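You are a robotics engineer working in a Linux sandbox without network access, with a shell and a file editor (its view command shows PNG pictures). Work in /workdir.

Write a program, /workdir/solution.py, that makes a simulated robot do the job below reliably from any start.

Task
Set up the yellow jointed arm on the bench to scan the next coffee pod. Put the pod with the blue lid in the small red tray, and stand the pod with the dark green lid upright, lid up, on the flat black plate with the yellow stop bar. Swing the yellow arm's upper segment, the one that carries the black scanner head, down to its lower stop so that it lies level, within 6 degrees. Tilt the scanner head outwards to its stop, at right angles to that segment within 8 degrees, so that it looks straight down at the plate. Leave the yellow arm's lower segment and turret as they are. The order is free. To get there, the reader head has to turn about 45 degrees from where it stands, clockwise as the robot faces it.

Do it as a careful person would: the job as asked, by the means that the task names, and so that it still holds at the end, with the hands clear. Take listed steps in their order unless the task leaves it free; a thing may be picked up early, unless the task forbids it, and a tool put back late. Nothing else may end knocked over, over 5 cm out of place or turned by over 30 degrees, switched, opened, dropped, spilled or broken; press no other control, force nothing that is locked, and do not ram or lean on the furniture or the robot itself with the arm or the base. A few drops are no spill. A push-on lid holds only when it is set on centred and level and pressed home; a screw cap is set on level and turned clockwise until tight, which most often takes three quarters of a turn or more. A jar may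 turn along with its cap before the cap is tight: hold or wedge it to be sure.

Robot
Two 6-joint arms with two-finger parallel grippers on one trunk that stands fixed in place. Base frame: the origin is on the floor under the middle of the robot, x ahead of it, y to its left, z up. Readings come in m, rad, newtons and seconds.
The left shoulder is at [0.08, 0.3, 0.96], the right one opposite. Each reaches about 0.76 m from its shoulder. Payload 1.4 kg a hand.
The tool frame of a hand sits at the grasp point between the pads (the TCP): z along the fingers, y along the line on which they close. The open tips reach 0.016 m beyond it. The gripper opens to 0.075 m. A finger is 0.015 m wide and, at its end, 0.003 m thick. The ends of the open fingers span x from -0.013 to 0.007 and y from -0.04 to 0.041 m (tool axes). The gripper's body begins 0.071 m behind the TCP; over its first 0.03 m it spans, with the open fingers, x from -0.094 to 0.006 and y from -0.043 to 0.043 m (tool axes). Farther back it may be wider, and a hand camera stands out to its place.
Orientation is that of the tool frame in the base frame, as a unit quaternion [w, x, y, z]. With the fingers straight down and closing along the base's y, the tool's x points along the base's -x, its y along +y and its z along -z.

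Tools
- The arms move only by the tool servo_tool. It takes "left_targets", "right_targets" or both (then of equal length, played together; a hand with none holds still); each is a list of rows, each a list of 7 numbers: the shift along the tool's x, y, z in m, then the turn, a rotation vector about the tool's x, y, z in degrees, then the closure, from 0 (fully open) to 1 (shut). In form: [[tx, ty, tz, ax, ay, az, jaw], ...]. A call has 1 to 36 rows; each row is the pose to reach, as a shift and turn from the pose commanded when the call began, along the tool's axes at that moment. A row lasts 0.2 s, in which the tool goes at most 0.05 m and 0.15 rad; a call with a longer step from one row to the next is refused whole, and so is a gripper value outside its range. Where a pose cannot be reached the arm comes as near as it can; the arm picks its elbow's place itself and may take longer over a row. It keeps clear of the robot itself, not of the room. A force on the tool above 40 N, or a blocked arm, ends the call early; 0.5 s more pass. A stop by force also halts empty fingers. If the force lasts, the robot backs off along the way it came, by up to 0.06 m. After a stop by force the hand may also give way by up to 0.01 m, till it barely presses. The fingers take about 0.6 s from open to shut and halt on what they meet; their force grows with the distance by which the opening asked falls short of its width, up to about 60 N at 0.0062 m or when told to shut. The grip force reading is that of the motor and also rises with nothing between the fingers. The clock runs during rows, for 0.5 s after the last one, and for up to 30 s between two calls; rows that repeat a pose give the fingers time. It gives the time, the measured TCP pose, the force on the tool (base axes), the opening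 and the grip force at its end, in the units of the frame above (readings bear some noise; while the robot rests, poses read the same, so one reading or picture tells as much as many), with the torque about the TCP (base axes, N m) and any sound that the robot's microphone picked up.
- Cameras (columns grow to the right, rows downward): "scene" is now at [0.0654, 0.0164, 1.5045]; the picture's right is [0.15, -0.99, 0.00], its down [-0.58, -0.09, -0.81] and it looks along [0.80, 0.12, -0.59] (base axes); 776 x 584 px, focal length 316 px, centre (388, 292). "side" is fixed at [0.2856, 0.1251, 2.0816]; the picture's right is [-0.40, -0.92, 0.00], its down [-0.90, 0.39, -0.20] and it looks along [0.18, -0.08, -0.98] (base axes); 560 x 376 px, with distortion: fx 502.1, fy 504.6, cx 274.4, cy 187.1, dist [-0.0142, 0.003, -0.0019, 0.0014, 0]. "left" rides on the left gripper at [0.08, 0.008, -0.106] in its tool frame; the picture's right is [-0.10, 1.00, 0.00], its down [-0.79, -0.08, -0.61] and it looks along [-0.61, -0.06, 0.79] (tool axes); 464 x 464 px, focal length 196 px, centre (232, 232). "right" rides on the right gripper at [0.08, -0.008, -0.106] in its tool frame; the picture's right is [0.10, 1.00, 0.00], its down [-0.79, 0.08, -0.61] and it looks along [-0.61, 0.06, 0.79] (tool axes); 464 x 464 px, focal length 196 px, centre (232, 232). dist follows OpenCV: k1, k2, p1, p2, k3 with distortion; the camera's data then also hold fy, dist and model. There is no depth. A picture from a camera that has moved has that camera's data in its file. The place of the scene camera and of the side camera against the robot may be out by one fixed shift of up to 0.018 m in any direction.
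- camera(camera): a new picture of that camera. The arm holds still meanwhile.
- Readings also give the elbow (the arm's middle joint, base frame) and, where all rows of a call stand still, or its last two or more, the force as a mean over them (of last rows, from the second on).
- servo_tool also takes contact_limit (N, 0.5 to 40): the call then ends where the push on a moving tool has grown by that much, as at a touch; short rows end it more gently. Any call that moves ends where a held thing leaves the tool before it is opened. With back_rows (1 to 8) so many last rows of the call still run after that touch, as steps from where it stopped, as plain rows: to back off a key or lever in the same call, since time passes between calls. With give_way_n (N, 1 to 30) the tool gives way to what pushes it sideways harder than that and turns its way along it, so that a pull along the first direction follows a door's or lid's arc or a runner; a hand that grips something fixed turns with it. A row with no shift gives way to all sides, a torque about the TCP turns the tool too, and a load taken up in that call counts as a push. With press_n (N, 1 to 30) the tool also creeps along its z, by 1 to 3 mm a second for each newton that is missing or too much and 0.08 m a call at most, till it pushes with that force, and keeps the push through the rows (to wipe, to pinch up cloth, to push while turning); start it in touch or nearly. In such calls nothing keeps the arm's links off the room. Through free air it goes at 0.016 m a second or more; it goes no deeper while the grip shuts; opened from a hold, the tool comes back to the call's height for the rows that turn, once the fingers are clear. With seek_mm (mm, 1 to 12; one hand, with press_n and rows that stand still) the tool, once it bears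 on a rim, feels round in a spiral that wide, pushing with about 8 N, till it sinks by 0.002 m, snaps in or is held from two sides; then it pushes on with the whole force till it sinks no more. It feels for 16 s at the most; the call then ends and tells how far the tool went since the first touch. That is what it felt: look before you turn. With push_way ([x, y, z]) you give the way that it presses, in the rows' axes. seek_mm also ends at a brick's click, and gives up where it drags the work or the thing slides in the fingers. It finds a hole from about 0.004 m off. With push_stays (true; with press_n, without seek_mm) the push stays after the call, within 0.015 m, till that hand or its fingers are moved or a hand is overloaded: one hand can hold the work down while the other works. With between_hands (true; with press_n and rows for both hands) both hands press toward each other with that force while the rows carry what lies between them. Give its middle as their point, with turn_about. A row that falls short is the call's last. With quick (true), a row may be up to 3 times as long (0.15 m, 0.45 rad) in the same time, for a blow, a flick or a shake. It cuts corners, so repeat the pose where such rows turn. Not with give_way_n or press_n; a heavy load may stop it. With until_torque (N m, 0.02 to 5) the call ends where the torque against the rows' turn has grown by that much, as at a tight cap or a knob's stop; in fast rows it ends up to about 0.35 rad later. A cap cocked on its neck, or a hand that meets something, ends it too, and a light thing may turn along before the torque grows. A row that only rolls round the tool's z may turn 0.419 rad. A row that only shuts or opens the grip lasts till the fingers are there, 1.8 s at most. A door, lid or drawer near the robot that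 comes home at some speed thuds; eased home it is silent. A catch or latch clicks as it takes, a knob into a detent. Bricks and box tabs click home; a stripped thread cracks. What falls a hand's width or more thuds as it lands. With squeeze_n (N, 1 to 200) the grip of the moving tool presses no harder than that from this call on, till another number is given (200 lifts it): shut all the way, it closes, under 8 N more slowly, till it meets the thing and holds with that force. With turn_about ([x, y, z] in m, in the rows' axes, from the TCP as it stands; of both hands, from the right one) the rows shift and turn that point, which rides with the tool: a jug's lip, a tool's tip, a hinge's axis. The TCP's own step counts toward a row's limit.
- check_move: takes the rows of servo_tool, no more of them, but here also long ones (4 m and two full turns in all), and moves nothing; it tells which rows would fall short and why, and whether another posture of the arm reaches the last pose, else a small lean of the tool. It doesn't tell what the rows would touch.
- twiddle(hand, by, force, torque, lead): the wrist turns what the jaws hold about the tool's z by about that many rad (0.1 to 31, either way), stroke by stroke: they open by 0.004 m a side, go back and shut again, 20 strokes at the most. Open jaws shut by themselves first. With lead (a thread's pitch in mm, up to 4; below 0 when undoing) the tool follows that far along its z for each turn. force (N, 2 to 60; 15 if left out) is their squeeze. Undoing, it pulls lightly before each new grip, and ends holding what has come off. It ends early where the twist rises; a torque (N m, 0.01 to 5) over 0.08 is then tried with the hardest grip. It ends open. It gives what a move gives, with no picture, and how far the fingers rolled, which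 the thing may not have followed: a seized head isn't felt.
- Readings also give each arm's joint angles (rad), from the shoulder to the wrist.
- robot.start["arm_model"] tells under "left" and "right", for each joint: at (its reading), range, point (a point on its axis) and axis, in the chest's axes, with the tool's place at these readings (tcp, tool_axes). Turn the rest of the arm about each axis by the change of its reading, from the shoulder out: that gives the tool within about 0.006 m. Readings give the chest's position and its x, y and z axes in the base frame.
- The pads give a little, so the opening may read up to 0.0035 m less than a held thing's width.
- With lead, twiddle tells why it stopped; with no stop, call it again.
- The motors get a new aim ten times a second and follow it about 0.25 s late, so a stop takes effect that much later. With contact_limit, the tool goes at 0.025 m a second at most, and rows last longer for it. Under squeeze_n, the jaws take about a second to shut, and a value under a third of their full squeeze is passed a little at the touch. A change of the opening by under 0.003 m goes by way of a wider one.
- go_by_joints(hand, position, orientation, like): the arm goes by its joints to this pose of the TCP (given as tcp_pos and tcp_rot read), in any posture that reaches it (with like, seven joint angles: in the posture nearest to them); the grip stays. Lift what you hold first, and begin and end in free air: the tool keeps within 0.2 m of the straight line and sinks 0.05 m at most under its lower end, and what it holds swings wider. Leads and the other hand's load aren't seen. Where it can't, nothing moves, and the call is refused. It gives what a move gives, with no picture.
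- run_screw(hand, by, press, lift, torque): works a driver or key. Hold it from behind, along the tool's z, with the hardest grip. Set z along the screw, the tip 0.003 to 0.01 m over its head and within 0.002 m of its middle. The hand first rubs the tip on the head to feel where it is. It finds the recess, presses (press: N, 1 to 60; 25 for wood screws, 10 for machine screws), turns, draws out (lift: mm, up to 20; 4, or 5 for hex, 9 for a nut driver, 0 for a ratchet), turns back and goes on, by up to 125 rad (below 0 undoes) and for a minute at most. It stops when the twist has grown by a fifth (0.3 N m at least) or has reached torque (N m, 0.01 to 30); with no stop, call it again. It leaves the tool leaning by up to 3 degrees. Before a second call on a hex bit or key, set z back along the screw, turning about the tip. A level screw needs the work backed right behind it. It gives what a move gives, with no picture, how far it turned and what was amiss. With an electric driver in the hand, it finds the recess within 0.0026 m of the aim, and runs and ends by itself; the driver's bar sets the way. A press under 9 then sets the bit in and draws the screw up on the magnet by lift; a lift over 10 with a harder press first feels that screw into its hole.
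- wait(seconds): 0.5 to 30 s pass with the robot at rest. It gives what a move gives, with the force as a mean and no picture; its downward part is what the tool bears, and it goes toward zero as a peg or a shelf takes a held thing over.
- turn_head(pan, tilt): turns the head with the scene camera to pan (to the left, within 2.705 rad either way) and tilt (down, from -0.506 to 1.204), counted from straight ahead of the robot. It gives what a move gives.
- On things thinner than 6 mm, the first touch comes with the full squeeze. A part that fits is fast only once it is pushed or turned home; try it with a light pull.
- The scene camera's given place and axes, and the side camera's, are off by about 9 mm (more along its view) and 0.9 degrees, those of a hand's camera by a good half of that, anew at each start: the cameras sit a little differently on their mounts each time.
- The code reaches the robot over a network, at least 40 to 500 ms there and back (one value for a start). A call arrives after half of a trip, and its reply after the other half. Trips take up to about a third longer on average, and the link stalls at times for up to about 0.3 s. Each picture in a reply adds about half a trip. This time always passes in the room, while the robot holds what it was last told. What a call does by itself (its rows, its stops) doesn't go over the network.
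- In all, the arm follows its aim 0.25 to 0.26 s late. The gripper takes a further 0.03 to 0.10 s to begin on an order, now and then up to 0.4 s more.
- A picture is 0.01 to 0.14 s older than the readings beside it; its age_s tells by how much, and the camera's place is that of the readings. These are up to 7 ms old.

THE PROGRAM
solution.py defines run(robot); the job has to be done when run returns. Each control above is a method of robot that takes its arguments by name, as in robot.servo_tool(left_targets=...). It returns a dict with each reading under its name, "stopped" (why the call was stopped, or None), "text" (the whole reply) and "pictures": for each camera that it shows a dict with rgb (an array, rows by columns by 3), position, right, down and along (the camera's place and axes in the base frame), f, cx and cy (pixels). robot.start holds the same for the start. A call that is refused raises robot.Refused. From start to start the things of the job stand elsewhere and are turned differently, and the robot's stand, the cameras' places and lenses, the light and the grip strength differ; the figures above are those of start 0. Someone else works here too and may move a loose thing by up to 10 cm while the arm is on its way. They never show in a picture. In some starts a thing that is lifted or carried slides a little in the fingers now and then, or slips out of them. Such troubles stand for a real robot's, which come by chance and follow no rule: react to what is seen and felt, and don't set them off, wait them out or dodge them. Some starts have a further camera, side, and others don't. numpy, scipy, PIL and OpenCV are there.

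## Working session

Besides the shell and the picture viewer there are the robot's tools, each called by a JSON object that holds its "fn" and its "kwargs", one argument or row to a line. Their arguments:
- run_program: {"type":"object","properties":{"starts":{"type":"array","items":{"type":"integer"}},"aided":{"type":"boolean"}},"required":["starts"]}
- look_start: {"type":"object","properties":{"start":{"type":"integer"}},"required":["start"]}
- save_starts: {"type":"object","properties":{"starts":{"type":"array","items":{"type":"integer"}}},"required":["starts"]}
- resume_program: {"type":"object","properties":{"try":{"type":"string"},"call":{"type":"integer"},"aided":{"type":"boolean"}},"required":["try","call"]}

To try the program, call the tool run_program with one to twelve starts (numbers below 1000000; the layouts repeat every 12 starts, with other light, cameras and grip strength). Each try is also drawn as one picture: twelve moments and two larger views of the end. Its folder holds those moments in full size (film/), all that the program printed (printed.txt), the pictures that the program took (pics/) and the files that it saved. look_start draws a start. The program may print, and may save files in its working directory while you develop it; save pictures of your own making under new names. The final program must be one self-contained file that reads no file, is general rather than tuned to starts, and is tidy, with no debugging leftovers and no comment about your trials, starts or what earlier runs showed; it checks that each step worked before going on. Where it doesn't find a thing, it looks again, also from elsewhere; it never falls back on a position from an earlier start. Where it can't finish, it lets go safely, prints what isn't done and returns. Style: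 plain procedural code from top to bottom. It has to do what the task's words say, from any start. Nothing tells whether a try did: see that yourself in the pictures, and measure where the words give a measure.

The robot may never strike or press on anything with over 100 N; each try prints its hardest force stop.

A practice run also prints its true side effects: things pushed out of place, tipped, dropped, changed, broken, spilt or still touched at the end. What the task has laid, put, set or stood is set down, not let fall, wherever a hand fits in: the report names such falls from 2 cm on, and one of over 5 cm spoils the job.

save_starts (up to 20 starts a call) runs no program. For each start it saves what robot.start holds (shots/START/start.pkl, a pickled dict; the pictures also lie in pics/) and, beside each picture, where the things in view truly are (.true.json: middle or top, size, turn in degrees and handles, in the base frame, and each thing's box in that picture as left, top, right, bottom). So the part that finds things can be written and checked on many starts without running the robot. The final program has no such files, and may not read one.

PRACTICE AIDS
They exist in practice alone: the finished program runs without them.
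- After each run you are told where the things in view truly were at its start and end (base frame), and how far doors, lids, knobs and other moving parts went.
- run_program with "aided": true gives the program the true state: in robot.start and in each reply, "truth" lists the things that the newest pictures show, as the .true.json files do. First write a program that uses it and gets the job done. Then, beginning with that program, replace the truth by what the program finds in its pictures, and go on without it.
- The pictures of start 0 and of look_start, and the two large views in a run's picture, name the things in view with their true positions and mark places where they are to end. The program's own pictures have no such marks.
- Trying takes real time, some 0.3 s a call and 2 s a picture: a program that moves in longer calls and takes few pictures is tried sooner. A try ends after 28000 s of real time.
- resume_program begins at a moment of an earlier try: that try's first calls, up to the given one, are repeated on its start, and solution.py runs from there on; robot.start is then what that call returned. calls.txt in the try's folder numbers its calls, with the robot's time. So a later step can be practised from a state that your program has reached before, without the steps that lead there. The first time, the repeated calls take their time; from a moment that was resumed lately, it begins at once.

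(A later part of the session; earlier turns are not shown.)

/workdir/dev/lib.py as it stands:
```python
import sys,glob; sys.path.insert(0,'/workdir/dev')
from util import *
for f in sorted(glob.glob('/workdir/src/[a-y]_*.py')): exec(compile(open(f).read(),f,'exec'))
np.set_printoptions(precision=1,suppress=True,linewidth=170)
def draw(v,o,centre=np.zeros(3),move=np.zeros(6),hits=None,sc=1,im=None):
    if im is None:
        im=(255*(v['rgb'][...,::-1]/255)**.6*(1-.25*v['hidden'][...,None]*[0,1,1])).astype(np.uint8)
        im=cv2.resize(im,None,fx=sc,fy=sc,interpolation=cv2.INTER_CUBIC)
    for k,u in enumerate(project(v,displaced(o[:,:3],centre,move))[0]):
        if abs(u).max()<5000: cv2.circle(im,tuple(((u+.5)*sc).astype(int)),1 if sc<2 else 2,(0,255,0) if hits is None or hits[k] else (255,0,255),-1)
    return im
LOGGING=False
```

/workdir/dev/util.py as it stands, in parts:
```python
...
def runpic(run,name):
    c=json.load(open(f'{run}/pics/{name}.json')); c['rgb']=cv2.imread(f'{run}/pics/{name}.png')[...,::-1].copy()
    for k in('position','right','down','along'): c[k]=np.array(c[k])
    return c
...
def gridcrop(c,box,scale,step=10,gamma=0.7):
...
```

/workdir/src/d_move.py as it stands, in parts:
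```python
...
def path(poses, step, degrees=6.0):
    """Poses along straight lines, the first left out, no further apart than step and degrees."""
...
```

{"fn": "run_program", "kwargs": {
  "starts": [24,25,29,30,33,35]
}}

```text
start 24: the program ran to its end; ended at 232 s after 228 calls; force stops 0; side effects: none; picture: runs/009_start24/film.png
truly, at the start (base frame, m): rejected decaf pod middle [0.518, 0.14, 0.825], turned 120.0 degrees; reject tray top [0.613, 0.3, 0.805], turned -68.0 degrees; coffee pod middle [0.456, -0.037, 0.822], turned 96.0 degrees; reading nest top [0.512, 0.165, 0.803], turned 90.0 degrees; yellow arm upper segment middle [0.506, -0.02, 1.224], turned to 30.0 degrees (shut 0.0, open 60.0); reader head middle [0.509, 0.124, 1.282], turned to 45.0 degrees (shut 0.0, open 45.0); leak tester lid middle [0.495, 0.45, 0.896], turned to -0.0 degrees (shut 0.0, open 105.0); leak tester catch middle [0.571, 0.45, 0.879], turned to 0.0 degrees (shut 0.0, open 90.0); reject tray middle [0.613, 0.3, 0.827], turned -68.0 degrees; yellow arm turret middle [0.503, -0.13, 0.912], turned to -0.0 degrees (shut 0.0, open -70.0); rear case flap middle [0.443, -0.478, 1.026], turned to 104.0 degrees (shut 0.0, open 150.0); leak test button middle [0.613, 0.5, 0.866], slid to -0.0 (shut 0.0, open 0.004); read button middle [0.601, -0.17, 0.84], slid to -0.0 (shut 0.0, open 0.004); yellow arm lower segment middle [0.51, -0.108, 1.053], turned to -0.0 degrees (shut 0.0, open -20.0); right case flap middle [0.63, -0.353, 1.032], turned to 98.0 degrees (shut 0.0, open 150.0); shipping case middle [0.63, -0.478, 0.886], turned 90.0 degrees
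truly, at the end (base frame, m): rejected decaf pod middle [0.595, 0.289, 0.828], turned 106.0 degrees; reject tray top [0.613, 0.3, 0.805], turned -68.0 degrees; coffee pod middle [0.512, 0.168, 0.825], turned 96.0 degrees; reading nest top [0.512, 0.165, 0.803], turned 90.0 degrees; yellow arm upper segment middle [0.506, -0.008, 1.187], turned to 1.2 degrees (shut 0.0, open 60.0); reader head middle [0.509, 0.166, 1.16], turned to 2.2 degrees (shut 0.0, open 45.0); rear case flap middle [0.443, -0.478, 1.026], turned to 104.0 degrees (shut 0.0, open 150.0); leak tester lid middle [0.495, 0.45, 0.896], turned to -0.0 degrees (shut 0.0, open 105.0); yellow arm turret middle [0.503, -0.13, 0.912], turned to 0.0 degrees (shut 0.0, open -70.0); leak tester catch middle [0.571, 0.45, 0.879], turned to 0.0 degrees (shut 0.0, open 90.0); yellow arm lower segment middle [0.51, -0.108, 1.053], turned to 0.3 degrees (shut 0.0, open -20.0); right case flap middle [0.63, -0.353, 1.032], turned to 98.0 degrees (shut 0.0, open 150.0); reject tray middle [0.613, 0.3, 0.827], turned -68.0 degrees; leak test button middle [0.613, 0.5, 0.866], slid to -0.0 (shut 0.0, open 0.004); read button middle [0.601, -0.17, 0.84], slid to -0.0 (shut 0.0, open 0.004); shipping case middle [0.63, -0.478, 0.886], turned 90.0 degrees
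truly, parts that move: yellow arm upper segment turns from 0 (shut) to 60 (open) degrees: 30 at the start, -0 to 30 on the way, 1.2 at the end; reader head turns from 0 (shut) to 45 (open) degrees: 45 at the start, -5.4 to 45 on the way, 2.2 at the end; leak tester lid turns from 0 (shut) to 105 (open) degrees: -0 at the start, -0 to -0 on the way, -0 at the end; leak tester catch turns from 0 (shut) to 90 (open) degrees: 0 at the start, 0 to 0 on the way, 0 at the end; yellow arm turret turns from 0 (shut) to -70 (open) degrees: -0 at the start, -0.2 to -0 on the way, 0 at the end; rear case flap turns from 0 (shut) to 150 (open) degrees: 104 at the start, 104 to 104 on the way, 104 at the end; leak test button slides from 0 (shut) to 4 (open) mm: -0 at the start, -0 to -0 on the way, -0 at the end; read button slides from 0 (shut) to 4 (open) mm: -0 at the start, -0 to -0 on the way, -0 at the end
Done. [2, 1, 1, 3]

start 25: the program ran to its end; ended at 318 s after 318 calls; force stops 0; side effects: none; picture: runs/009_start25/film.png
truly, at the start (base frame, m): rejected decaf pod middle [0.568, 0.148, 0.825], turned -77.0 degrees; reject tray top [0.52, 0.3, 0.803], turned 90.0 degrees; coffee pod middle [0.444, 0.045, 0.822], turned 124.0 degrees; reading nest top [0.512, 0.165, 0.803], turned 90.0 degrees; yellow arm upper segment middle [0.506, -0.02, 1.224], turned to 30.0 degrees (shut 0.0, open 60.0); reader head middle [0.509, 0.124, 1.282], turned to 45.0 degrees (shut 0.0, open 45.0); reject tray middle [0.52, 0.3, 0.825], turned 90.0 degrees; leak tester lid middle [0.495, 0.45, 0.896], turned to -0.0 degrees (shut 0.0, open 105.0); leak tester catch middle [0.571, 0.45, 0.879], turned to 0.0 degrees (shut 0.0, open 90.0); yellow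 arm turret middle [0.503, -0.13, 0.912], turned to -0.0 degrees (shut 0.0, open -70.0); rear case flap middle [0.443, -0.478, 1.026], turned to 104.0 degrees (shut 0.0, open 150.0); leak test button middle [0.613, 0.5, 0.866], slid to -0.0 (shut 0.0, open 0.004); read button middle [0.601, -0.17, 0.84], slid to -0.0 (shut 0.0, open 0.004); yellow arm lower segment middle [0.51, -0.108, 1.053], turned to -0.0 degrees (shut 0.0, open -20.0); right case flap middle [0.63, -0.353, 1.032], turned to 98.0 degrees (shut 0.0, open 150.0); shipping case middle [0.63, -0.478, 0.886], turned 90.0 degrees
truly, at the end (base frame, m): rejected decaf pod middle [0.517, 0.303, 0.826], turned 19.0 degrees; reject tray top [0.52, 0.3, 0.803], turned 90.0 degrees; coffee pod middle [0.511, 0.165, 0.825], turned 124.0 degrees; reading nest top [0.512, 0.165, 0.803], turned 90.0 degrees; yellow arm upper segment middle [0.506, -0.007, 1.185], turned to 0.2 degrees (shut 0.0, open 60.0); reader head middle [0.509, 0.169, 1.154], turned to -3.7 degrees (shut 0.0, open 45.0); rear case flap middle [0.443, -0.478, 1.026], turned to 104.0 degrees (shut 0.0, open 150.0); leak tester lid middle [0.495, 0.45, 0.896], turned to -0.0 degrees (shut 0.0, open 105.0); reject tray middle [0.52, 0.3, 0.825], turned 90.0 degrees; yellow arm turret middle [0.503, -0.13, 0.912], turned to -0.0 degrees (shut 0.0, open -70.0); yellow arm lower segment middle [0.51, -0.107, 1.053], turned to 0.5 degrees (shut 0.0, open -20.0); leak tester catch middle [0.571, 0.45, 0.879], turned to 0.0 degrees (shut 0.0, open 90.0); right case flap middle [0.63, -0.353, 1.032], turned to 98.0 degrees (shut 0.0, open 150.0); read button middle [0.601, -0.17, 0.84], slid to -0.0 (shut 0.0, open 0.004); leak test button middle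 [0.613, 0.5, 0.866], slid to -0.0 (shut 0.0, open 0.004); shipping case middle [0.63, -0.478, 0.886], turned 90.0 degrees
truly, parts that move: yellow arm upper segment turns from 0 (shut) to 60 (open) degrees: 30 at the start, -0 to 30 on the way, 0.2 at the end; reader head turns from 0 (shut) to 45 (open) degrees: 45 at the start, -3.7 to 45 on the way, -3.7 at the end; leak tester lid turns from 0 (shut) to 105 (open) degrees: -0 at the start, -0 to -0 on the way, -0 at the end; leak tester catch turns from 0 (shut) to 90 (open) degrees: 0 at the start, 0 to 0 on the way, 0 at the end; yellow arm turret turns from 0 (shut) to -70 (open) degrees: -0 at the start, -0.7 to -0 on the way, -0 at the end; rear case flap turns from 0 (shut) to 150 (open) degrees: 104 at the start, 104 to 104 on the way, 104 at the end; leak test button slides from 0 (shut) to 4 (open) mm: -0 at the start, -0 to -0 on the way, -0 at the end; read button slides from 0 (shut) to 4 (open) mm: -0 at the start, -0 to -0 on the way, -0 at the end
Done. [1, 1, 4, 3]

start 29: the program ran to its end; ended at 285 s after 253 calls; force stops 0; side effects: none; picture: runs/009_start29/film.png
truly, at the start (base frame, m): rejected decaf pod middle [0.544, 0.049, 0.825], turned -34.0 degrees; reject tray top [0.618, 0.189, 0.805], turned 110.0 degrees; coffee pod middle [0.623, -0.067, 0.822], turned 155.0 degrees; reading nest top [0.562, 0.065, 0.803], turned 90.0 degrees; yellow arm upper segment middle [0.556, -0.12, 1.224], turned to 30.0 degrees (shut 0.0, open 60.0); reader head middle [0.559, 0.024, 1.282], turned to 45.0 degrees (shut 0.0, open 45.0); leak tester lid middle [0.545, 0.35, 0.896], turned to -0.0 degrees (shut 0.0, open 105.0); yellow arm turret middle [0.553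, -0.23, 0.912], turned to -0.0 degrees (shut 0.0, open -70.0); leak tester catch middle [0.621, 0.35, 0.879], turned to 0.0 degrees (shut 0.0, open 90.0); yellow arm lower segment middle [0.56, -0.208, 1.053], turned to -0.0 degrees (shut 0.0, open -20.0); reject tray middle [0.618, 0.189, 0.827], turned 110.0 degrees; leak test button middle [0.663, 0.4, 0.866], slid to -0.0 (shut 0.0, open 0.004); check scale middle [0.572, 0.555, 0.809], turned 90.0 degrees; rear case flap middle [0.493, -0.578, 1.026], turned to 104.0 degrees (shut 0.0, open 150.0); right case flap middle [0.68, -0.453, 1.032], turned to 98.0 degrees (shut 0.0, open 150.0); shipping case middle [0.68, -0.578, 0.886], turned 90.0 degrees
truly, at the end (base frame, m): rejected decaf pod middle [0.598, 0.175, 0.828], turned -25.0 degrees; reject tray top [0.618, 0.189, 0.805], turned 110.0 degrees; coffee pod middle [0.539, 0.05, 0.825], turned 165.0 degrees; reading nest top [0.562, 0.065, 0.803], turned 90.0 degrees; yellow arm upper segment middle [0.556, -0.108, 1.187], turned to 1.4 degrees (shut 0.0, open 60.0); reader head middle [0.559, 0.065, 1.16], turned to 4.2 degrees (shut 0.0, open 45.0); leak tester lid middle [0.545, 0.35, 0.896], turned to -0.0 degrees (shut 0.0, open 105.0); yellow arm turret middle [0.553, -0.23, 0.912], turned to 0.0 degrees (shut 0.0, open -70.0); yellow arm lower segment middle [0.56, -0.207, 1.053], turned to 0.4 degrees (shut 0.0, open -20.0); rear case flap middle [0.493, -0.578, 1.026], turned to 104.0 degrees (shut 0.0, open 150.0); leak tester catch middle [0.621, 0.35, 0.879], turned to 0.0 degrees (shut 0.0, open 90.0); check scale middle [0.572, 0.555, 0.809], turned 90.0 degrees; leak test button middle [0.663, 0.4, 0.866], slid to -0.0 (shut 0.0, open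 0.004); reject tray middle [0.618, 0.189, 0.827], turned 110.0 degrees; right case flap middle [0.68, -0.453, 1.032], turned to 98.0 degrees (shut 0.0, open 150.0)
truly, parts that move: yellow arm upper segment turns from 0 (shut) to 60 (open) degrees: 30 at the start, -0 to 30 on the way, 1.4 at the end; reader head turns from 0 (shut) to 45 (open) degrees: 45 at the start, -5.2 to 45 on the way, 4.2 at the end; leak tester lid turns from 0 (shut) to 105 (open) degrees: -0 at the start, -0 to -0 on the way, -0 at the end; yellow arm turret turns from 0 (shut) to -70 (open) degrees: -0 at the start, -0.1 to -0 on the way, 0 at the end; leak tester catch turns from 0 (shut) to 90 (open) degrees: 0 at the start, 0 to 0 on the way, 0 at the end; yellow arm lower segment turns from 0 (shut) to -20 (open) degrees: -0 at the start, -0 to 0.4 on the way, 0.4 at the end; leak test button slides from 0 (shut) to 4 (open) mm: -0 at the start, -0 to -0 on the way, -0 at the end; rear case flap turns from 0 (shut) to 150 (open) degrees: 104 at the start, 104 to 104 on the way, 104 at the end
Done. [1, 1, 1, 3]

start 30: the program ran to its end; ended at 198 s after 195 calls; force stops 0; side effects: none; picture: runs/009_start30/film.png
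truly, at the start (base frame, m): rejected decaf pod middle [0.476, 0.144, 0.825], turned -93.0 degrees; reject tray top [0.52, 0.25, 0.803], turned 90.0 degrees; coffee pod middle [0.525, -0.072, 0.822], turned -50.0 degrees; reading nest top [0.512, 0.115, 0.803], turned 90.0 degrees; yellow arm upper segment middle [0.506, -0.07, 1.224], turned to 30.0 degrees (shut 0.0, open 60.0); reader head middle [0.509, 0.074, 1.282], turned to 45.0 degrees (shut 0.0, open 45.0); leak tester lid middle [0.495, 0.4, 0.896], turned to -0.0 degrees (shut 0.0, open 105.0); reject tray middle [0.52, 0.25, 0.825], turned 90.0 degrees; yellow arm turret middle [0.503, -0.18, 0.912], turned to -0.0 degrees (shut 0.0, open -70.0); leak tester catch middle [0.571, 0.4, 0.879], turned to 0.0 degrees (shut 0.0, open 90.0); read button middle [0.601, -0.22, 0.84], slid to -0.0 (shut 0.0, open 0.004); yellow arm lower segment middle [0.51, -0.158, 1.053], turned to -0.0 degrees (shut 0.0, open -20.0); leak test button middle [0.613, 0.45, 0.866], slid to -0.0 (shut 0.0, open 0.004); rear case flap middle [0.443, -0.528, 1.026], turned to 104.0 degrees (shut 0.0, open 150.0); right case flap middle [0.63, -0.403, 1.032], turned to 98.0 degrees (shut 0.0, open 150.0); shipping case middle [0.63, -0.528, 0.886], turned 90.0 degrees
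truly, at the end (base frame, m): rejected decaf pod middle [0.521, 0.252, 0.826], turned -96.0 degrees; reject tray top [0.52, 0.25, 0.803], turned 90.0 degrees; coffee pod middle [0.511, 0.114, 0.825], turned -10.0 degrees; reading nest top [0.512, 0.115, 0.803], turned 90.0 degrees; yellow arm upper segment middle [0.506, -0.058, 1.187], turned to 1.5 degrees (shut 0.0, open 60.0); reader head middle [0.509, 0.118, 1.161], turned to -1.7 degrees (shut 0.0, open 45.0); rear case flap middle [0.443, -0.528, 1.026], turned to 104.0 degrees (shut 0.0, open 150.0); leak tester lid middle [0.495, 0.4, 0.896], turned to -0.0 degrees (shut 0.0, open 105.0); yellow arm turret middle [0.503, -0.18, 0.912], turned to -0.0 degrees (shut 0.0, open -70.0); yellow arm lower segment middle [0.51, -0.157, 1.053], turned to 0.4 degrees (shut 0.0, open -20.0); reject tray middle [0.52, 0.25, 0.825], turned 90.0 degrees; leak tester catch middle [0.571, 0.4, 0.879], turned to 0.0 degrees (shut 0.0, open 90.0); right case flap middle [0.63, -0.403, 1.032], turned to 98.0 degrees (shut 0.0, open 150.0); read button middle [0.601, -0.22, 0.84], slid to -0.0 (shut 0.0, open 0.004); leak test button middle [0.613, 0.45, 0.866], slid to -0.0 (shut 0.0, open 0.004); check scale middle [0.522, 0.605, 0.809], turned 90.0 degrees
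truly, parts that move: yellow arm upper segment turns from 0 (shut) to 60 (open) degrees: 30 at the start, -0 to 30 on the way, 1.5 at the end; reader head turns from 0 (shut) to 45 (open) degrees: 45 at the start, -1.7 to 45 on the way, -1.7 at the end; leak tester lid turns from 0 (shut) to 105 (open) degrees: -0 at the start, -0 to -0 on the way, -0 at the end; yellow arm turret turns from 0 (shut) to -70 (open) degrees: -0 at the start, -0.2 to -0 on the way, -0 at the end; leak tester catch turns from 0 (shut) to 90 (open) degrees: 0 at the start, 0 to 0 on the way, 0 at the end; read button slides from 0 (shut) to 4 (open) mm: -0 at the start, -0 to -0 on the way, -0 at the end; yellow arm lower segment turns from 0 (shut) to -20 (open) degrees: -0 at the start, -0 to 0.4 on the way, 0.4 at the end; leak test button slides from 0 (shut) to 4 (open) mm: -0 at the start, -0 to -0 on the way, -0 at the end
Done. [1, 1, 1, 2]

start 33: the program ran to its end; ended at 208 s after 209 calls; force stops 0; side effects: none; picture: runs/009_start33/film.png
truly, at the start (base frame, m): rejected decaf pod middle [0.52, 0.175, 0.825], turned -92.0 degrees; reject tray top [0.52, 0.3, 0.803], turned 90.0 degrees; coffee pod middle [0.516, 0.012, 0.822], turned 37.0 degrees; reading nest top [0.512, 0.165, 0.803], turned 90.0 degrees; yellow arm upper segment middle [0.506, -0.02, 1.224], turned to 30.0 degrees (shut 0.0, open 60.0); reader head middle [0.509, 0.124, 1.282], turned to 45.0 degrees (shut 0.0, open 45.0); reject tray middle [0.52, 0.3, 0.825], turned 90.0 degrees; leak tester lid middle [0.495, 0.45, 0.896], turned to -0.0 degrees (shut 0.0, open 105.0); leak tester catch middle [0.571, 0.45, 0.879], turned to 0.0 degrees (shut 0.0, open 90.0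); yellow arm turret middle [0.503, -0.13, 0.912], turned to -0.0 degrees (shut 0.0, open -70.0); rear case flap middle [0.443, -0.478, 1.026], turned to 104.0 degrees (shut 0.0, open 150.0); leak test button middle [0.613, 0.5, 0.866], slid to -0.0 (shut 0.0, open 0.004); yellow arm lower segment middle [0.51, -0.108, 1.053], turned to -0.0 degrees (shut 0.0, open -20.0); right case flap middle [0.63, -0.353, 1.032], turned to 98.0 degrees (shut 0.0, open 150.0); shipping case middle [0.63, -0.478, 0.886], turned 90.0 degrees; check scale middle [0.522, 0.655, 0.809], turned 90.0 degrees
truly, at the end (base frame, m): rejected decaf pod middle [0.52, 0.301, 0.826], turned 2.0 degrees; reject tray top [0.52, 0.3, 0.803], turned 90.0 degrees; coffee pod middle [0.509, 0.165, 0.825], turned 37.0 degrees; reading nest top [0.512, 0.165, 0.803], turned 90.0 degrees; yellow arm upper segment middle [0.506, -0.009, 1.188], turned to 1.6 degrees (shut 0.0, open 60.0); reader head middle [0.509, 0.168, 1.162], turned to -2.0 degrees (shut 0.0, open 45.0); rear case flap middle [0.443, -0.478, 1.026], turned to 104.0 degrees (shut 0.0, open 150.0); leak tester lid middle [0.495, 0.45, 0.896], turned to -0.0 degrees (shut 0.0, open 105.0); reject tray middle [0.52, 0.3, 0.825], turned 90.0 degrees; yellow arm turret middle [0.503, -0.13, 0.912], turned to 0.0 degrees (shut 0.0, open -70.0); yellow arm lower segment middle [0.51, -0.108, 1.053], turned to 0.2 degrees (shut 0.0, open -20.0); leak tester catch middle [0.571, 0.45, 0.879], turned to 0.0 degrees (shut 0.0, open 90.0); right case flap middle [0.63, -0.353, 1.032], turned to 98.0 degrees (shut 0.0, open 150.0); read button middle [0.601, -0.17, 0.84], slid to -0.0 (shut 0.0, open 0.004); leak test button middle [0.613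, 0.5, 0.866], slid to -0.0 (shut 0.0, open 0.004); shipping case middle [0.63, -0.478, 0.886], turned 90.0 degrees
truly, parts that move: yellow arm upper segment turns from 0 (shut) to 60 (open) degrees: 30 at the start, -0 to 30 on the way, 1.6 at the end; reader head turns from 0 (shut) to 45 (open) degrees: 45 at the start, -5.9 to 45 on the way, -2 at the end; leak tester lid turns from 0 (shut) to 105 (open) degrees: -0 at the start, -0 to -0 on the way, -0 at the end; leak tester catch turns from 0 (shut) to 90 (open) degrees: 0 at the start, 0 to 0 on the way, 0 at the end; yellow arm turret turns from 0 (shut) to -70 (open) degrees: -0 at the start, -0.1 to -0 on the way, 0 at the end; rear case flap turns from 0 (shut) to 150 (open) degrees: 104 at the start, 104 to 104 on the way, 104 at the end; leak test button slides from 0 (shut) to 4 (open) mm: -0 at the start, -0 to -0 on the way, -0 at the end; yellow arm lower segment turns from 0 (shut) to -20 (open) degrees: -0 at the start, -0 to 0.2 on the way, 0.2 at the end
Done. [2, 1, 1, 2]

start 35: the program ran to its end; ended at 328 s after 270 calls; force stops 0; side effects: none; picture: runs/009_start35/film.png
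truly, at the start (base frame, m): rejected decaf pod middle [0.475, 0.143, 0.825], turned -42.0 degrees; reject tray top [0.496, 0.282, 0.805], turned 92.0 degrees; coffee pod middle [0.533, 0.054, 0.822], turned 37.0 degrees; reading nest top [0.462, 0.165, 0.803], turned 90.0 degrees; yellow arm upper segment middle [0.456, -0.02, 1.224], turned to 30.0 degrees (shut 0.0, open 60.0); reader head middle [0.459, 0.124, 1.282], turned to 45.0 degrees (shut 0.0, open 45.0); reject tray middle [0.496, 0.283, 0.827], turned 92.0 degrees; leak tester lid middle [0.445, 0.45, 0.896], turned to -0.0 degrees (shut 0.0, open 105.0); leak tester catch middle [0.521, 0.45, 0.879], turned to 0.0 degrees (shut 0.0, open 90.0); yellow arm turret middle [0.453, -0.13, 0.912], turned to -0.0 degrees (shut 0.0, open -70.0); rear case flap middle [0.393, -0.478, 1.026], turned to 104.0 degrees (shut 0.0, open 150.0); leak test button middle [0.563, 0.5, 0.866], slid to -0.0 (shut 0.0, open 0.004); yellow arm lower segment middle [0.46, -0.108, 1.053], turned to -0.0 degrees (shut 0.0, open -20.0); right case flap middle [0.58, -0.353, 1.032], turned to 98.0 degrees (shut 0.0, open 150.0); shipping case middle [0.58, -0.478, 0.886], turned 90.0 degrees; check scale middle [0.472, 0.655, 0.809], turned 90.0 degrees
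truly, at the end (base frame, m): rejected decaf pod middle [0.494, 0.286, 0.828], turned -56.0 degrees; reject tray top [0.496, 0.282, 0.805], turned 92.0 degrees; coffee pod middle [0.46, 0.164, 0.825], turned 37.0 degrees; reading nest top [0.462, 0.165, 0.803], turned 90.0 degrees; yellow arm upper segment middle [0.456, -0.007, 1.187], turned to 1.7 degrees (shut 0.0, open 60.0); reader head middle [0.459, 0.168, 1.161], turned to -0.3 degrees (shut 0.0, open 45.0); rear case flap middle [0.393, -0.478, 1.026], turned to 104.0 degrees (shut 0.0, open 150.0); leak tester lid middle [0.445, 0.45, 0.896], turned to -0.0 degrees (shut 0.0, open 105.0); yellow arm turret middle [0.453, -0.13, 0.912], turned to 0.0 degrees (shut 0.0, open -70.0); reject tray middle [0.496, 0.283, 0.827], turned 92.0 degrees; yellow arm lower segment middle [0.46, -0.107, 1.053], turned to 0.5 degrees (shut 0.0, open -20.0); leak tester catch middle [0.521, 0.45, 0.879], turned to 0.0 degrees (shut 0.0, open 90.0); right case flap middle [0.58, -0.353, 1.032], turned to 98.0 degrees (shut 0.0, open 150.0); read button middle [0.551, -0.17, 0.84], slid to -0.0 (shut 0.0, open 0.004); shipping case middle [0.58, -0.478, 0.886], turned 90.0 degrees; leak test button middle [0.563, 0.5, 0.866], slid to -0.0 (shut 0.0, open 0.004)
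truly, parts that move: yellow arm upper segment turns from 0 (shut) to 60 (open) degrees: 30 at the start, -0 to 30 on the way, 1.7 at the end; reader head turns from 0 (shut) to 45 (open) degrees: 45 at the start, -0.3 to 45 on the way, -0.3 at the end; leak tester lid turns from 0 (shut) to 105 (open) degrees: -0 at the start, -0 to -0 on the way, -0 at the end; leak tester catch turns from 0 (shut) to 90 (open) degrees: 0 at the start, 0 to 0 on the way, 0 at the end; yellow arm turret turns from 0 (shut) to -70 (open) degrees: -0 at the start, -0.3 to -0 on the way, 0 at the end; rear case flap turns from 0 (shut) to 150 (open) degrees: 104 at the start, 104 to 104 on the way, 104 at the end; leak test button slides from 0 (shut) to 4 (open) mm: -0 at the start, -0 to -0 on the way, -0 at the end; yellow arm lower segment turns from 0 (shut) to -20 (open) degrees: -0 at the start, -0 to 0.5 on the way, 0.5 at the end
Done. [2, 1, 2, 3]
```

```bash
cd /workdir && cat > dev/sum.sh <<'E'
#!/bin/sh
# compact story of a run
for d in "$@"; do echo "#### $d"; grep -E "^==|^plan|^stroke|^arm|SHORT|STOP|RESYNC|NOT SEEN|LOST|^down|tray shift|FAIL" $d/notes.txt | awk '/^arm/{printf "[%s %s] ",$2,$4; next} /^==/{printf "\n%s: ",$4; next} {gsub(/left hand would fall short: /,""); gsub(/right hand would fall short: /,""); gsub(/\(1 is at the shoulder\)/,""); printf "%s | ", substr($0,1,75)}'; echo; done
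E
chmod +x dev/sum.sh; dev/sum.sh runs/009_*
```

```text
#### runs/009_start24
[30.0 43.6] 
blue: plan blue left 25 -30 -30 17.0 11.3569 | plan blue left 30 -30 -20 17.0 8.2956 | NOT SEEN True | [30.0 43.4] 
blue: plan blue left 30 -10 -20 17.0 8.3019 | tray shift [-7.2, -2.3, 0.0] | down [2.5, 1.0, 5.6] | [30.0 43.6] 
green: plan green left 40 -60 -60 17.0 17.0 | down [1.2, -0.1, 1.2] | [30.0 43.6] 
upper: stroke ('right', (10, 90, 0.12)) 0.0145 | stroke ('right', (10, 90, 0.12)) 0.0159 | [0.0 43.5] 
scanner: stroke ('right', (20, 110)) 0.033 | [1.2 7.3] 
scanner: stroke ('right', (20, 110)) 0.033 | [1.2 -6.1] 
scanner: stroke ('left', (20, 110)) 0.033 | [1.2 1.4] 
#### runs/009_start25
[30.3 45.7] 
blue: plan blue left 35 -30 70 17.0 17.0 | plan blue left 35 -30 70 17.0 17.0 | tray shift [0.1, -0.8, 0.0] | down [1.3, 0.4, 1.9] | [30.3 45.7] 
green: plan green left 25 -30 -30 17.0 17.0 | down [0.7, -0.1, 0.8] | [30.2 45.6] 
upper: stroke ('right', (10, 90, 0.12)) 0.013 | stroke ('right', (10, 90, 0.12)) 0.0143 | play right 2 [1.1, 0.4, 0.3] 0.0 STOP stopped in row 2 (right hand): the ar | [-0.3 46.7] 
scanner: stroke ('right', (20, 110)) 0.033 | [4.2 42.9] 
upper: stroke ('right', (30, 90, 0.15)) 0.0253 | [3.1 41.5] 
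upper: stroke ('right', (30, 90, 0.15)) 0.0253 | [2.8 42.6] 
scanner: stroke ('right', (20, 110)) 0.033 | [4.6 4.1] 
upper: stroke ('left', (20, 80, 0.18)) 0.033 | [-0.6 3.2] 
scanner: stroke ('right', (20, 110)) 0.033 | [-0.3 -2.7] 
#### runs/009_start29
[30.0 42.9] 
blue: plan blue left 30 -40 -30 14.8855 10.5553 | plan blue left 25 -40 -30 16.191 11.8374 | tray shift None | tray shift [-3.2, -1.8, 0.0] | down [2.4, -0.6, 5.2] | [30.0 42.9] 
green: plan green left 50 -40 -30 17.0 17.0 | down [-0.4, 0.0, -1.7] | [30.0 42.9] 
upper: stroke ('right', (10, 90, 0.12)) 0.0149 | stroke ('right', (10, 90, 0.12)) 0.0164 | play right 2 [0.5, -0.5, 0.6] 0.0 STOP stopped in row 2 (right hand): the a | [-0.1 43.7] 
scanner: stroke ('right', (20, 110)) 0.033 | [0.4 4.4] 
scanner: stroke ('right', (20, 110)) 0.033 | [1.4 -5.7] 
scanner: stroke ('left', (20, 110)) 0.033 | [1.3 2.6] 
#### runs/009_start30
[29.9 44.5] 
blue: plan blue left 35 70 70 15.1885 17.0 | plan blue left 35 70 70 15.1885 17.0 | tray shift [0.1, -2.0, 0.0] | down [0.8, -0.1, 2.2] | [29.9 44.5] 
green: plan green left 40 -70 -30 17.0 17.0 | down [0.5, -0.7, 0.1] | [29.9 44.7] 
upper: stroke ('right', (20, 80, 0.12)) 0.0152 | stroke ('right', (10, 90, 0.12)) 0.0153 | [-0.2 42.8] 
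scanner: stroke ('right', (20, 110)) 0.033 | [1.2 6.7] 
scanner: stroke ('right', (20, 110)) 0.033 | [1.1 -2.3] 
#### runs/009_start33
[30.3 44.4] 
blue: plan blue left 35 -10 70 17.0 17.0 | plan blue left 35 -10 70 17.0 17.0 | NOT SEEN True | [30.5 44.4] 
blue: plan blue left 35 -30 70 17.0 17.0 | tray shift [0.0, 0.0, 0.0] | down [1.4, -0.4, 2.1] | [30.3 44.0] 
green: plan green left 25 -30 -30 17.0 17.0 | down [-0.6, -0.5, -0.2] | [30.3 44.1] 
upper: stroke ('right', (10, 90, 0.12)) 0.0139 | stroke ('right', (10, 90, 0.12)) 0.0153 | [0.3 44.9] 
scanner: stroke ('right', (20, 110)) 0.033 | [1.9 -5.6] 
scanner: stroke ('left', (20, 110)) 0.033 | [1.8 -1.8] 
#### runs/009_start35
[30.4 45.3] 
blue: plan blue left 35 -30 70 17.0 17.0 | plan blue left 35 -30 70 17.0 17.0 | NOT SEEN True | [30.4 45.2] 
blue: plan blue left 35 80 70 17.0 17.0 | tray shift [0.0, 0.0, 0.0] | down [0.7, 0.1, 2.0] | [30.3 45.1] 
green: plan green left 25 -30 -30 17.0 17.0 | down [0.2, 0.3, 0.8] | [30.3 45.3] 
upper: stroke ('left', (10, 90, 0.12)) 0.0144 | [-0.0 45.8] 
scanner: stroke ('right', (20, 110)) 0.03 | stroke ('right', (20, 110)) 0.033 | [6.4 43.4] 
upper: stroke ('right', (20, 80, 0.15)) 0.0259 | [-0.1 45.2] 
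scanner: stroke ('right', (20, 110)) 0.033 | [1.6 32.5] 
scanner: stroke ('right', (20, 110)) 0.033 | [1.5 0.5] 
```

```bash
cd /workdir && for s in 24 33 35; do grep -B7 "NOT SEEN" runs/009_start$s/notes.txt | grep -v ^play | cut -c1-140; echo; done; grep -h STOP runs/009*/notes.txt | cut -c1-250; grep -B12 STOP runs/009_start25/notes.txt | cut -c1-130 | grep -v "^play right . .*0.0$"; python3 - <<'E'
import cv2,numpy as np
ims=[]
for s in (24,33,35):
    L=[l for l in open(f'runs/009_start{s}/notes.txt') if l.startswith(('hand','NOT'))]
    k=[i for i,l in enumerate(L) if l.startswith('NOT')][0]
    ims.append(cv2.imread(f'runs/009_start{s}/fit{k:02d}.jpg'))
cv2.imwrite('v/a.png',np.hstack(ims))
E
```

```text
go left [-26.9, 289.9, 929.9] tries 0 lack 0.0 ends [75.0, 52.0]
hand left 147 167 [-1.4, -2.3, 3.4] [0.0, 0.2, -0.1] sd [0.4, 0.4, 0.5]
lid [7.7, 270.2, 847.9] 0.88 24 0.33 0.11
go left [-9.7, 280.2, 889.9] tries 0 lack 0.0 ends [51.0, 29.0]
hand left 122 162 [-0.6, -2.5, 0.3] [0.1, -0.0, -0.2] sd [0.3, 0.3, 0.4]
NOT SEEN True

go left [-29.9, 311.7, 929.8] tries 0 lack 0.0 ends [77.0, 63.0]
hand left 130 144 [-0.9, 1.4, 2.0] [0.3, 0.1, 0.5] sd [0.5, 0.5, 0.5]
lid [8.9, 304.8, 848.5] 0.88 24 0.35 0.1
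go left [-10.8, 308.3, 890.5] tries 0 lack 0.0 ends [62.0, 29.0]
hand left 91 128 [-0.3, 0.7, -0.1] [-0.1, -0.1, 0.0] sd [0.3, 0.4, 0.5]
NOT SEEN True

go left [-19.8, 292.8, 929.9] tries 0 lack 0.0 ends [75.0, 65.0]
hand left 136 155 [-0.5, 1.4, 0.7] [0.2, -0.1, 0.4] sd [0.5, 0.4, 0.5]
lid [13.8, 273.6, 848.8] 0.89 24 0.4 0.15
go left [-3.6, 283.6, 890.8] tries 0 lack 0.0 ends [63.0, 29.0]
hand left 85 132 [-0.7, -4.1, -1.1] [0.1, -0.3, -0.1] sd [0.6, 0.4, 0.5]
NOT SEEN True

play right 2 [1.1, 0.4, 0.3] 0.0 STOP stopped in row 2 (right hand): the arm was blocked (hand on something outside); the commanded pose is now the measured one
play right 2 [0.5, -0.5, 0.6] 0.0 STOP stopped in row 2 (right hand): the arm was blocked (hand on something outside); the commanded pose is now the measured one
push 41.9638 98.9868 off [0.4, 1.6, 1.4] lead [-4.4, 24.2, -47.3] 7.9059 0.7093
push 49.9569 98.9868 off [0.8, 1.7, 1.0] lead [-5.6, 24.3, -52.8] 8.7936 1.0549
push 61.8112 98.9868 off [1.4, 1.9, 0.8] lead [-7.1, 22.7, -54.5] 9.2421 0.8187
push 72.029 98.9868 off [1.6, 2.1, 0.7] lead [-8.9, 21.0, -56.9] 9.7043 0.6885
push 80.3932 98.9868 off [2.2, 2.4, 0.2] lead [-11.4, 19.4, -60.7] 10.6416 1.1521
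play right 3 [4.6, -0.1, 9.5] 0.0003
push 88.7591 98.9868 off [2.5, 3.0, -0.2] lead [-14.2, 16.7, -64.1] 11.7084 1.1596
play right 2 [1.1, 0.4, 0.3] 0.0 STOP stopped in row 2 (right hand): the arm was blocked (hand on something outside); the commande
```

View /workdir/v/a.png

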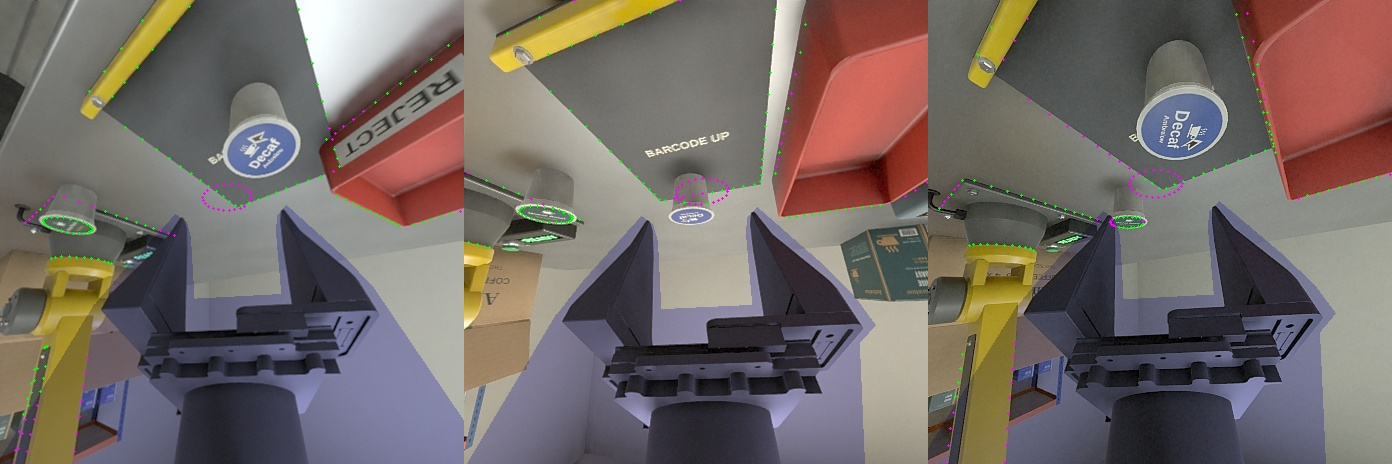

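```bash
cd /workdir && cat > dev/strokes.py <<'E'
import sys,re,cv2,numpy as np
ims=[]
for d in sys.argv[1:]:
    n=0;on=False
    for l in open(d+'/notes.txt'):
        if l.startswith('=='): on='head' in l
        if l.startswith('hand'):
            n+=1
            if on: print(d[-8:],'fit',n,l.strip()[:100]);last=[]
        if on and l.startswith('settle'): print('  ',l.strip())
        if on and l.startswith('push'):
            v=[float(x) for x in re.findall(r'-?\d+\.?\d*',l)]
            last.append('%.0f(%.0f,%.0f|%.0f,%.0f)'%(v[0],v[3],v[4],v[6],v[7]))
        if on and l.startswith('arm'): print('  ',' '.join(last),'=>',l.split()[1],l.split()[3]);last=[]
E
python3 dev/strokes.py runs/009_start25 runs/009_start35 runs/009_start33 runs/009_start24
```

```text
_start25 fit 12 hand right 56 66 [2.2, 7.3, 3.0] [-0.0, -0.6, 1.9] sd [0.8, 1.9, 1.5]
   settle 1 [-1.4, -0.1, -0.5] lead [5.6, 3.1, 6.2]
   settle 7 [0.5, 0.4, -1.7] lead [6.0, -4.1, 21.0]
   5(0,2|3,20) 17(0,9|3,11) 18(0,8|8,-6) 31(2,2|6,-8) 52(-3,-3|3,2) 67(-2,-5|3,8) 78(1,3|3,4) 81(0,-3|2,7) => 4.2 42.9
_start25 fit 15 hand right 57 60 [-1.2, 0.8, 2.8] [0.0, -0.1, 1.4] sd [0.8, 1.7, 1.2]
   settle 1 [-1.0, 1.3, 0.5] lead [5.1, 5.7, 6.4]
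   settle 2 [-0.0, 0.1, 0.3] lead [7.8, 0.6, 7.7]
   11(0,1|2,6) 15(1,-1|8,3) 16(1,-1|16,-2) 17(0,-1|23,-9) 17(0,-2|30,-16) 23(-1,-1|35,-20) 42(-2,-2|33,-14) 68(-3,-10|24,2) 76(3,-5|20,8) => 4.6 4.1
_start25 fit 17 hand right 47 57 [-2.8, 0.9, 1.1] [0.3, 0.0, 0.4] sd [1.0, 2.6, 1.4]
   settle 1 [-1.1, 0.3, -1.5] lead [4.1, 3.7, 5.1]
   settle 2 [-0.0, 0.8, -1.6] lead [8.8, 0.8, 4.2]
   9(1,1|3,5) 17(-1,0|6,4) 21(-2,0|10,3) 21(-1,0|16,1) 21(-1,1|21,-0) 21(-0,0|25,-2) 22(-0,1|29,-4) 23(-0,1|32,-6) 24(0,0|35,-7) 28(2,-1|33,-6) => -0.3 -2.7
_start35 fit 12 hand right 182 204 [-15.8, -9.4, 0.5] [-0.6, -0.7, 1.0] sd [0.8, 1.2, 0.9]
_start35 fit 13 hand right 53 64 [1.0, -4.7, 6.0] [0.1, 1.6, -0.7] sd [0.7, 2.0, 1.2]
   settle 3 [0.2, -0.3, -2.1] lead [-0.4, -2.4, 6.0]
   settle 4 [0.8, 1.1, -5.1] lead [-0.6, -4.2, 20.8]
   6(-0,7|2,19) 17(0,16|2,3) 19(5,4|2,-9) 34(-0,0|2,-8) 50(-4,-6|2,1) 62(0,0|2,1) 74(0,1|2,-1) 80(0,0|1,-0) => 6.4 43.4
_start35 fit 15 hand right 46 62 [-4.6, 1.4, -1.3] [0.1, -0.2, 0.2] sd [0.7, 2.4, 1.2]
   settle 1 [1.4, 0.2, 0.8] lead [1.2, 1.8, 2.4]
   settle 3 [0.5, 0.6, -1.3] lead [-0.5, -1.6, 9.5]
   7(-0,5|4,6) 16(-0,6|7,-1) 17(-0,5|14,-14) 17(0,1|20,-24) 33(-1,-1|19,-21) 68(-4,-6|4,-2) 79(-1,-4|4,2) => 1.6 32.5
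_start35 fit 16 hand right 42 59 [2.0, -0.4, 1.7] [0.1, 0.2, -0.3] sd [0.7, 2.3, 1.3]
   settle 0 [-1.9, -2.1, -2.7] lead [-2.0, 0.4, -1.7]
   settle 1 [-0.0, 0.3, -0.3] lead [-0.2, 1.0, 5.1]
   10(-0,7|4,-1) 13(0,3|12,-7) 15(0,2|20,-14) 17(0,-0|26,-19) 27(-1,-2|29,-19) 46(-2,-3|26,-13) 59(-1,-4|26,-9) 62(-1,-4|28,-5) => 1.5 0.5
_start33 fit 14 hand right 57 64 [-1.4, 5.6, 0.4] [-0.3, -1.2, 1.5] sd [0.7, 1.7, 1.2]
   settle 1 [0.6, -0.5, -2.2] lead [1.4, 3.5, 1.5]
   settle 1 [-0.3, -0.4, -0.3] lead [1.1, 0.9, 2.1]
   12(-0,3|2,-1) 15(0,2|9,-8) 16(0,2|16,-16) 17(0,0|23,-24) 20(-1,-1|28,-30) 41(-2,-2|25,-22) 53(-2,-2|27,-20) 66(-1,-3|28,-17) 76(-1,-3|30,-14) 76(-1,-2|34,-12) 79(13,-5|21,-7) => 1.9 -5.6
_start33 fit 15 hand left 55 68 [4.3, -0.3, -4.5] [0.7, 0.2, -0.0] sd [3.0, 1.6, 3.2]
   settle 1 [-0.0, 0.1, 0.1] lead [-0.5, 0.9, -3.1]
   settle 1 [0.6, 0.0, -1.3] lead [0.0, 0.3, 6.3]
   13(0,4|0,4) 17(0,3|-6,0) 21(2,1|-11,-2) 22(2,1|-17,-4) 23(2,1|-22,-6) 24(1,0|-26,-7) 26(0,-0|-28,-8) 27(0,-1|-29,-8) => 1.8 -1.8
_start24 fit 14 hand right 49 60 [-2.2, 2.5, 0.6] [-0.3, 0.2, 1.7] sd [0.6, 2.0, 1.1]
   settle 1 [0.8, 0.2, 1.7] lead [1.5, 3.3, 0.5]
   settle 1 [0.1, 0.0, -0.2] lead [0.5, 1.3, 3.0]
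   11(-1,3|4,0) 14(0,1|11,-5) 15(0,1|18,-12) 16(0,0|25,-18) 17(0,-1|32,-25) 27(-1,-2|33,-24) 45(-2,-3|30,-18) 77(8,-8|4,-3) => 1.2 7.3
_start24 fit 15 hand right 46 56 [1.2, 0.1, 1.5] [0.2, -0.3, -0.2] sd [1.2, 2.5, 1.3]
   settle 1 [0.2, -0.7, -0.2] lead [-0.4, 3.0, 0.5]
   settle 1 [-0.2, 0.2, -1.0] lead [0.7, 0.5, 4.1]
   11(-1,9|3,-4) 13(-0,6|12,-11) 15(-0,6|20,-18) 18(-0,4|26,-25) 32(1,-2|23,-22) => 1.2 -6.1
_start24 fit 16 hand left 62 75 [11.9, 3.3, -4.1] [-2.0, 0.8, 1.0] sd [3.6, 1.4, 3.6]
   settle 2 [-0.4, -0.8, 1.9] lead [1.6, -0.5, 3.2]
   settle 1 [0.1, 0.6, -0.9] lead [0.4, -0.4, 5.5]
   13(-0,1|-0,6) 16(0,3|-7,1) 21(3,2|-13,-2) 22(2,1|-20,-5) 22(2,1|-26,-8) 25(0,0|-29,-9) 28(-2,-0|-27,-9) => 1.2 1.4
```

```bash
cd /workdir && python3 - <<'E'
import cv2,numpy as np
ims=[cv2.resize(cv2.imread(f'runs/009_start{s}/fit{k}.jpg')[40:330,60:400],None,fx=1.5,fy=1.5,interpolation=cv2.INTER_CUBIC) for s,k in ((25,12),(35,13),(33,14),(24,15),(24,16),(35,16))]
cv2.imwrite('v/a.png',np.vstack([np.hstack(ims[:3]),np.hstack(ims[3:])]))
E
```

```text
(no output)
```

View /workdir/v/a.png

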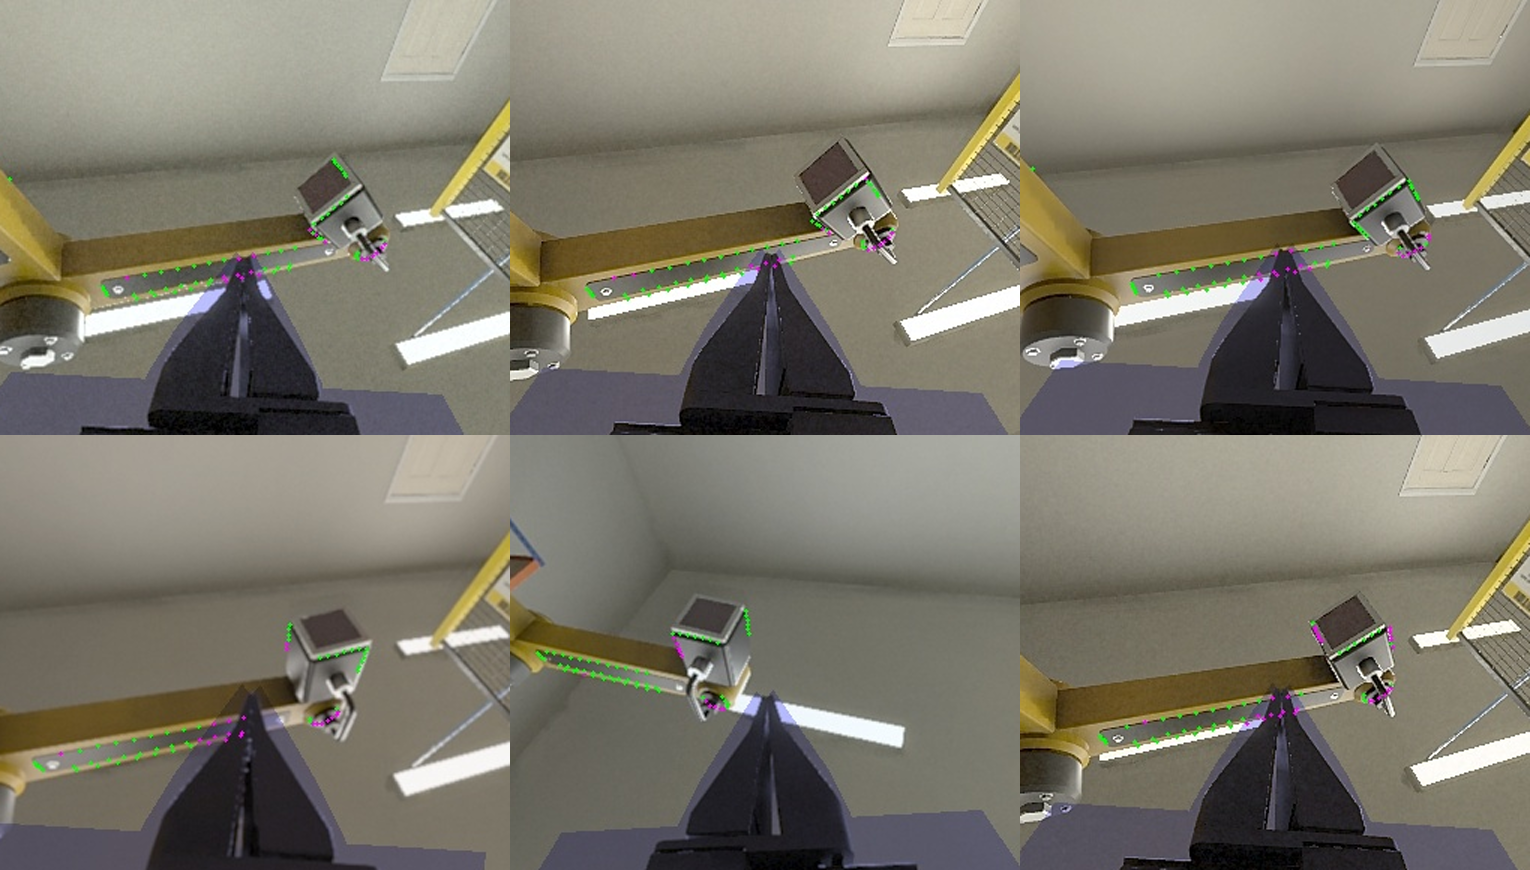

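```bash
cd /workdir && cat > dev/h1.py <<'E'
exec(open('/workdir/dev/lib.py').read())
import os
def handpic(run,k):
    names=sorted(os.path.basename(f)[:-4] for f in glob.glob(run+'/pics/*.png') if ('left' in f or 'right' in f) and '000_' not in f)
    return runpic(run,names[k-1]),names[k-1]
if __name__=='__main__':
    ims=[]
    for s,k,box in((33,14,(250,120,370,230)),(24,15,(225,140,345,250)),(35,13,(235,120,355,230))):
        c,n=handpic(f'runs/009_start{s}',k);print(n)
        ims.append(gridcrop(c,box,4.3))
    cv2.imwrite('v/a.png',np.hstack(ims))
E
python3 dev/h1.py
```

```text
163_right
197_right
159_right
```

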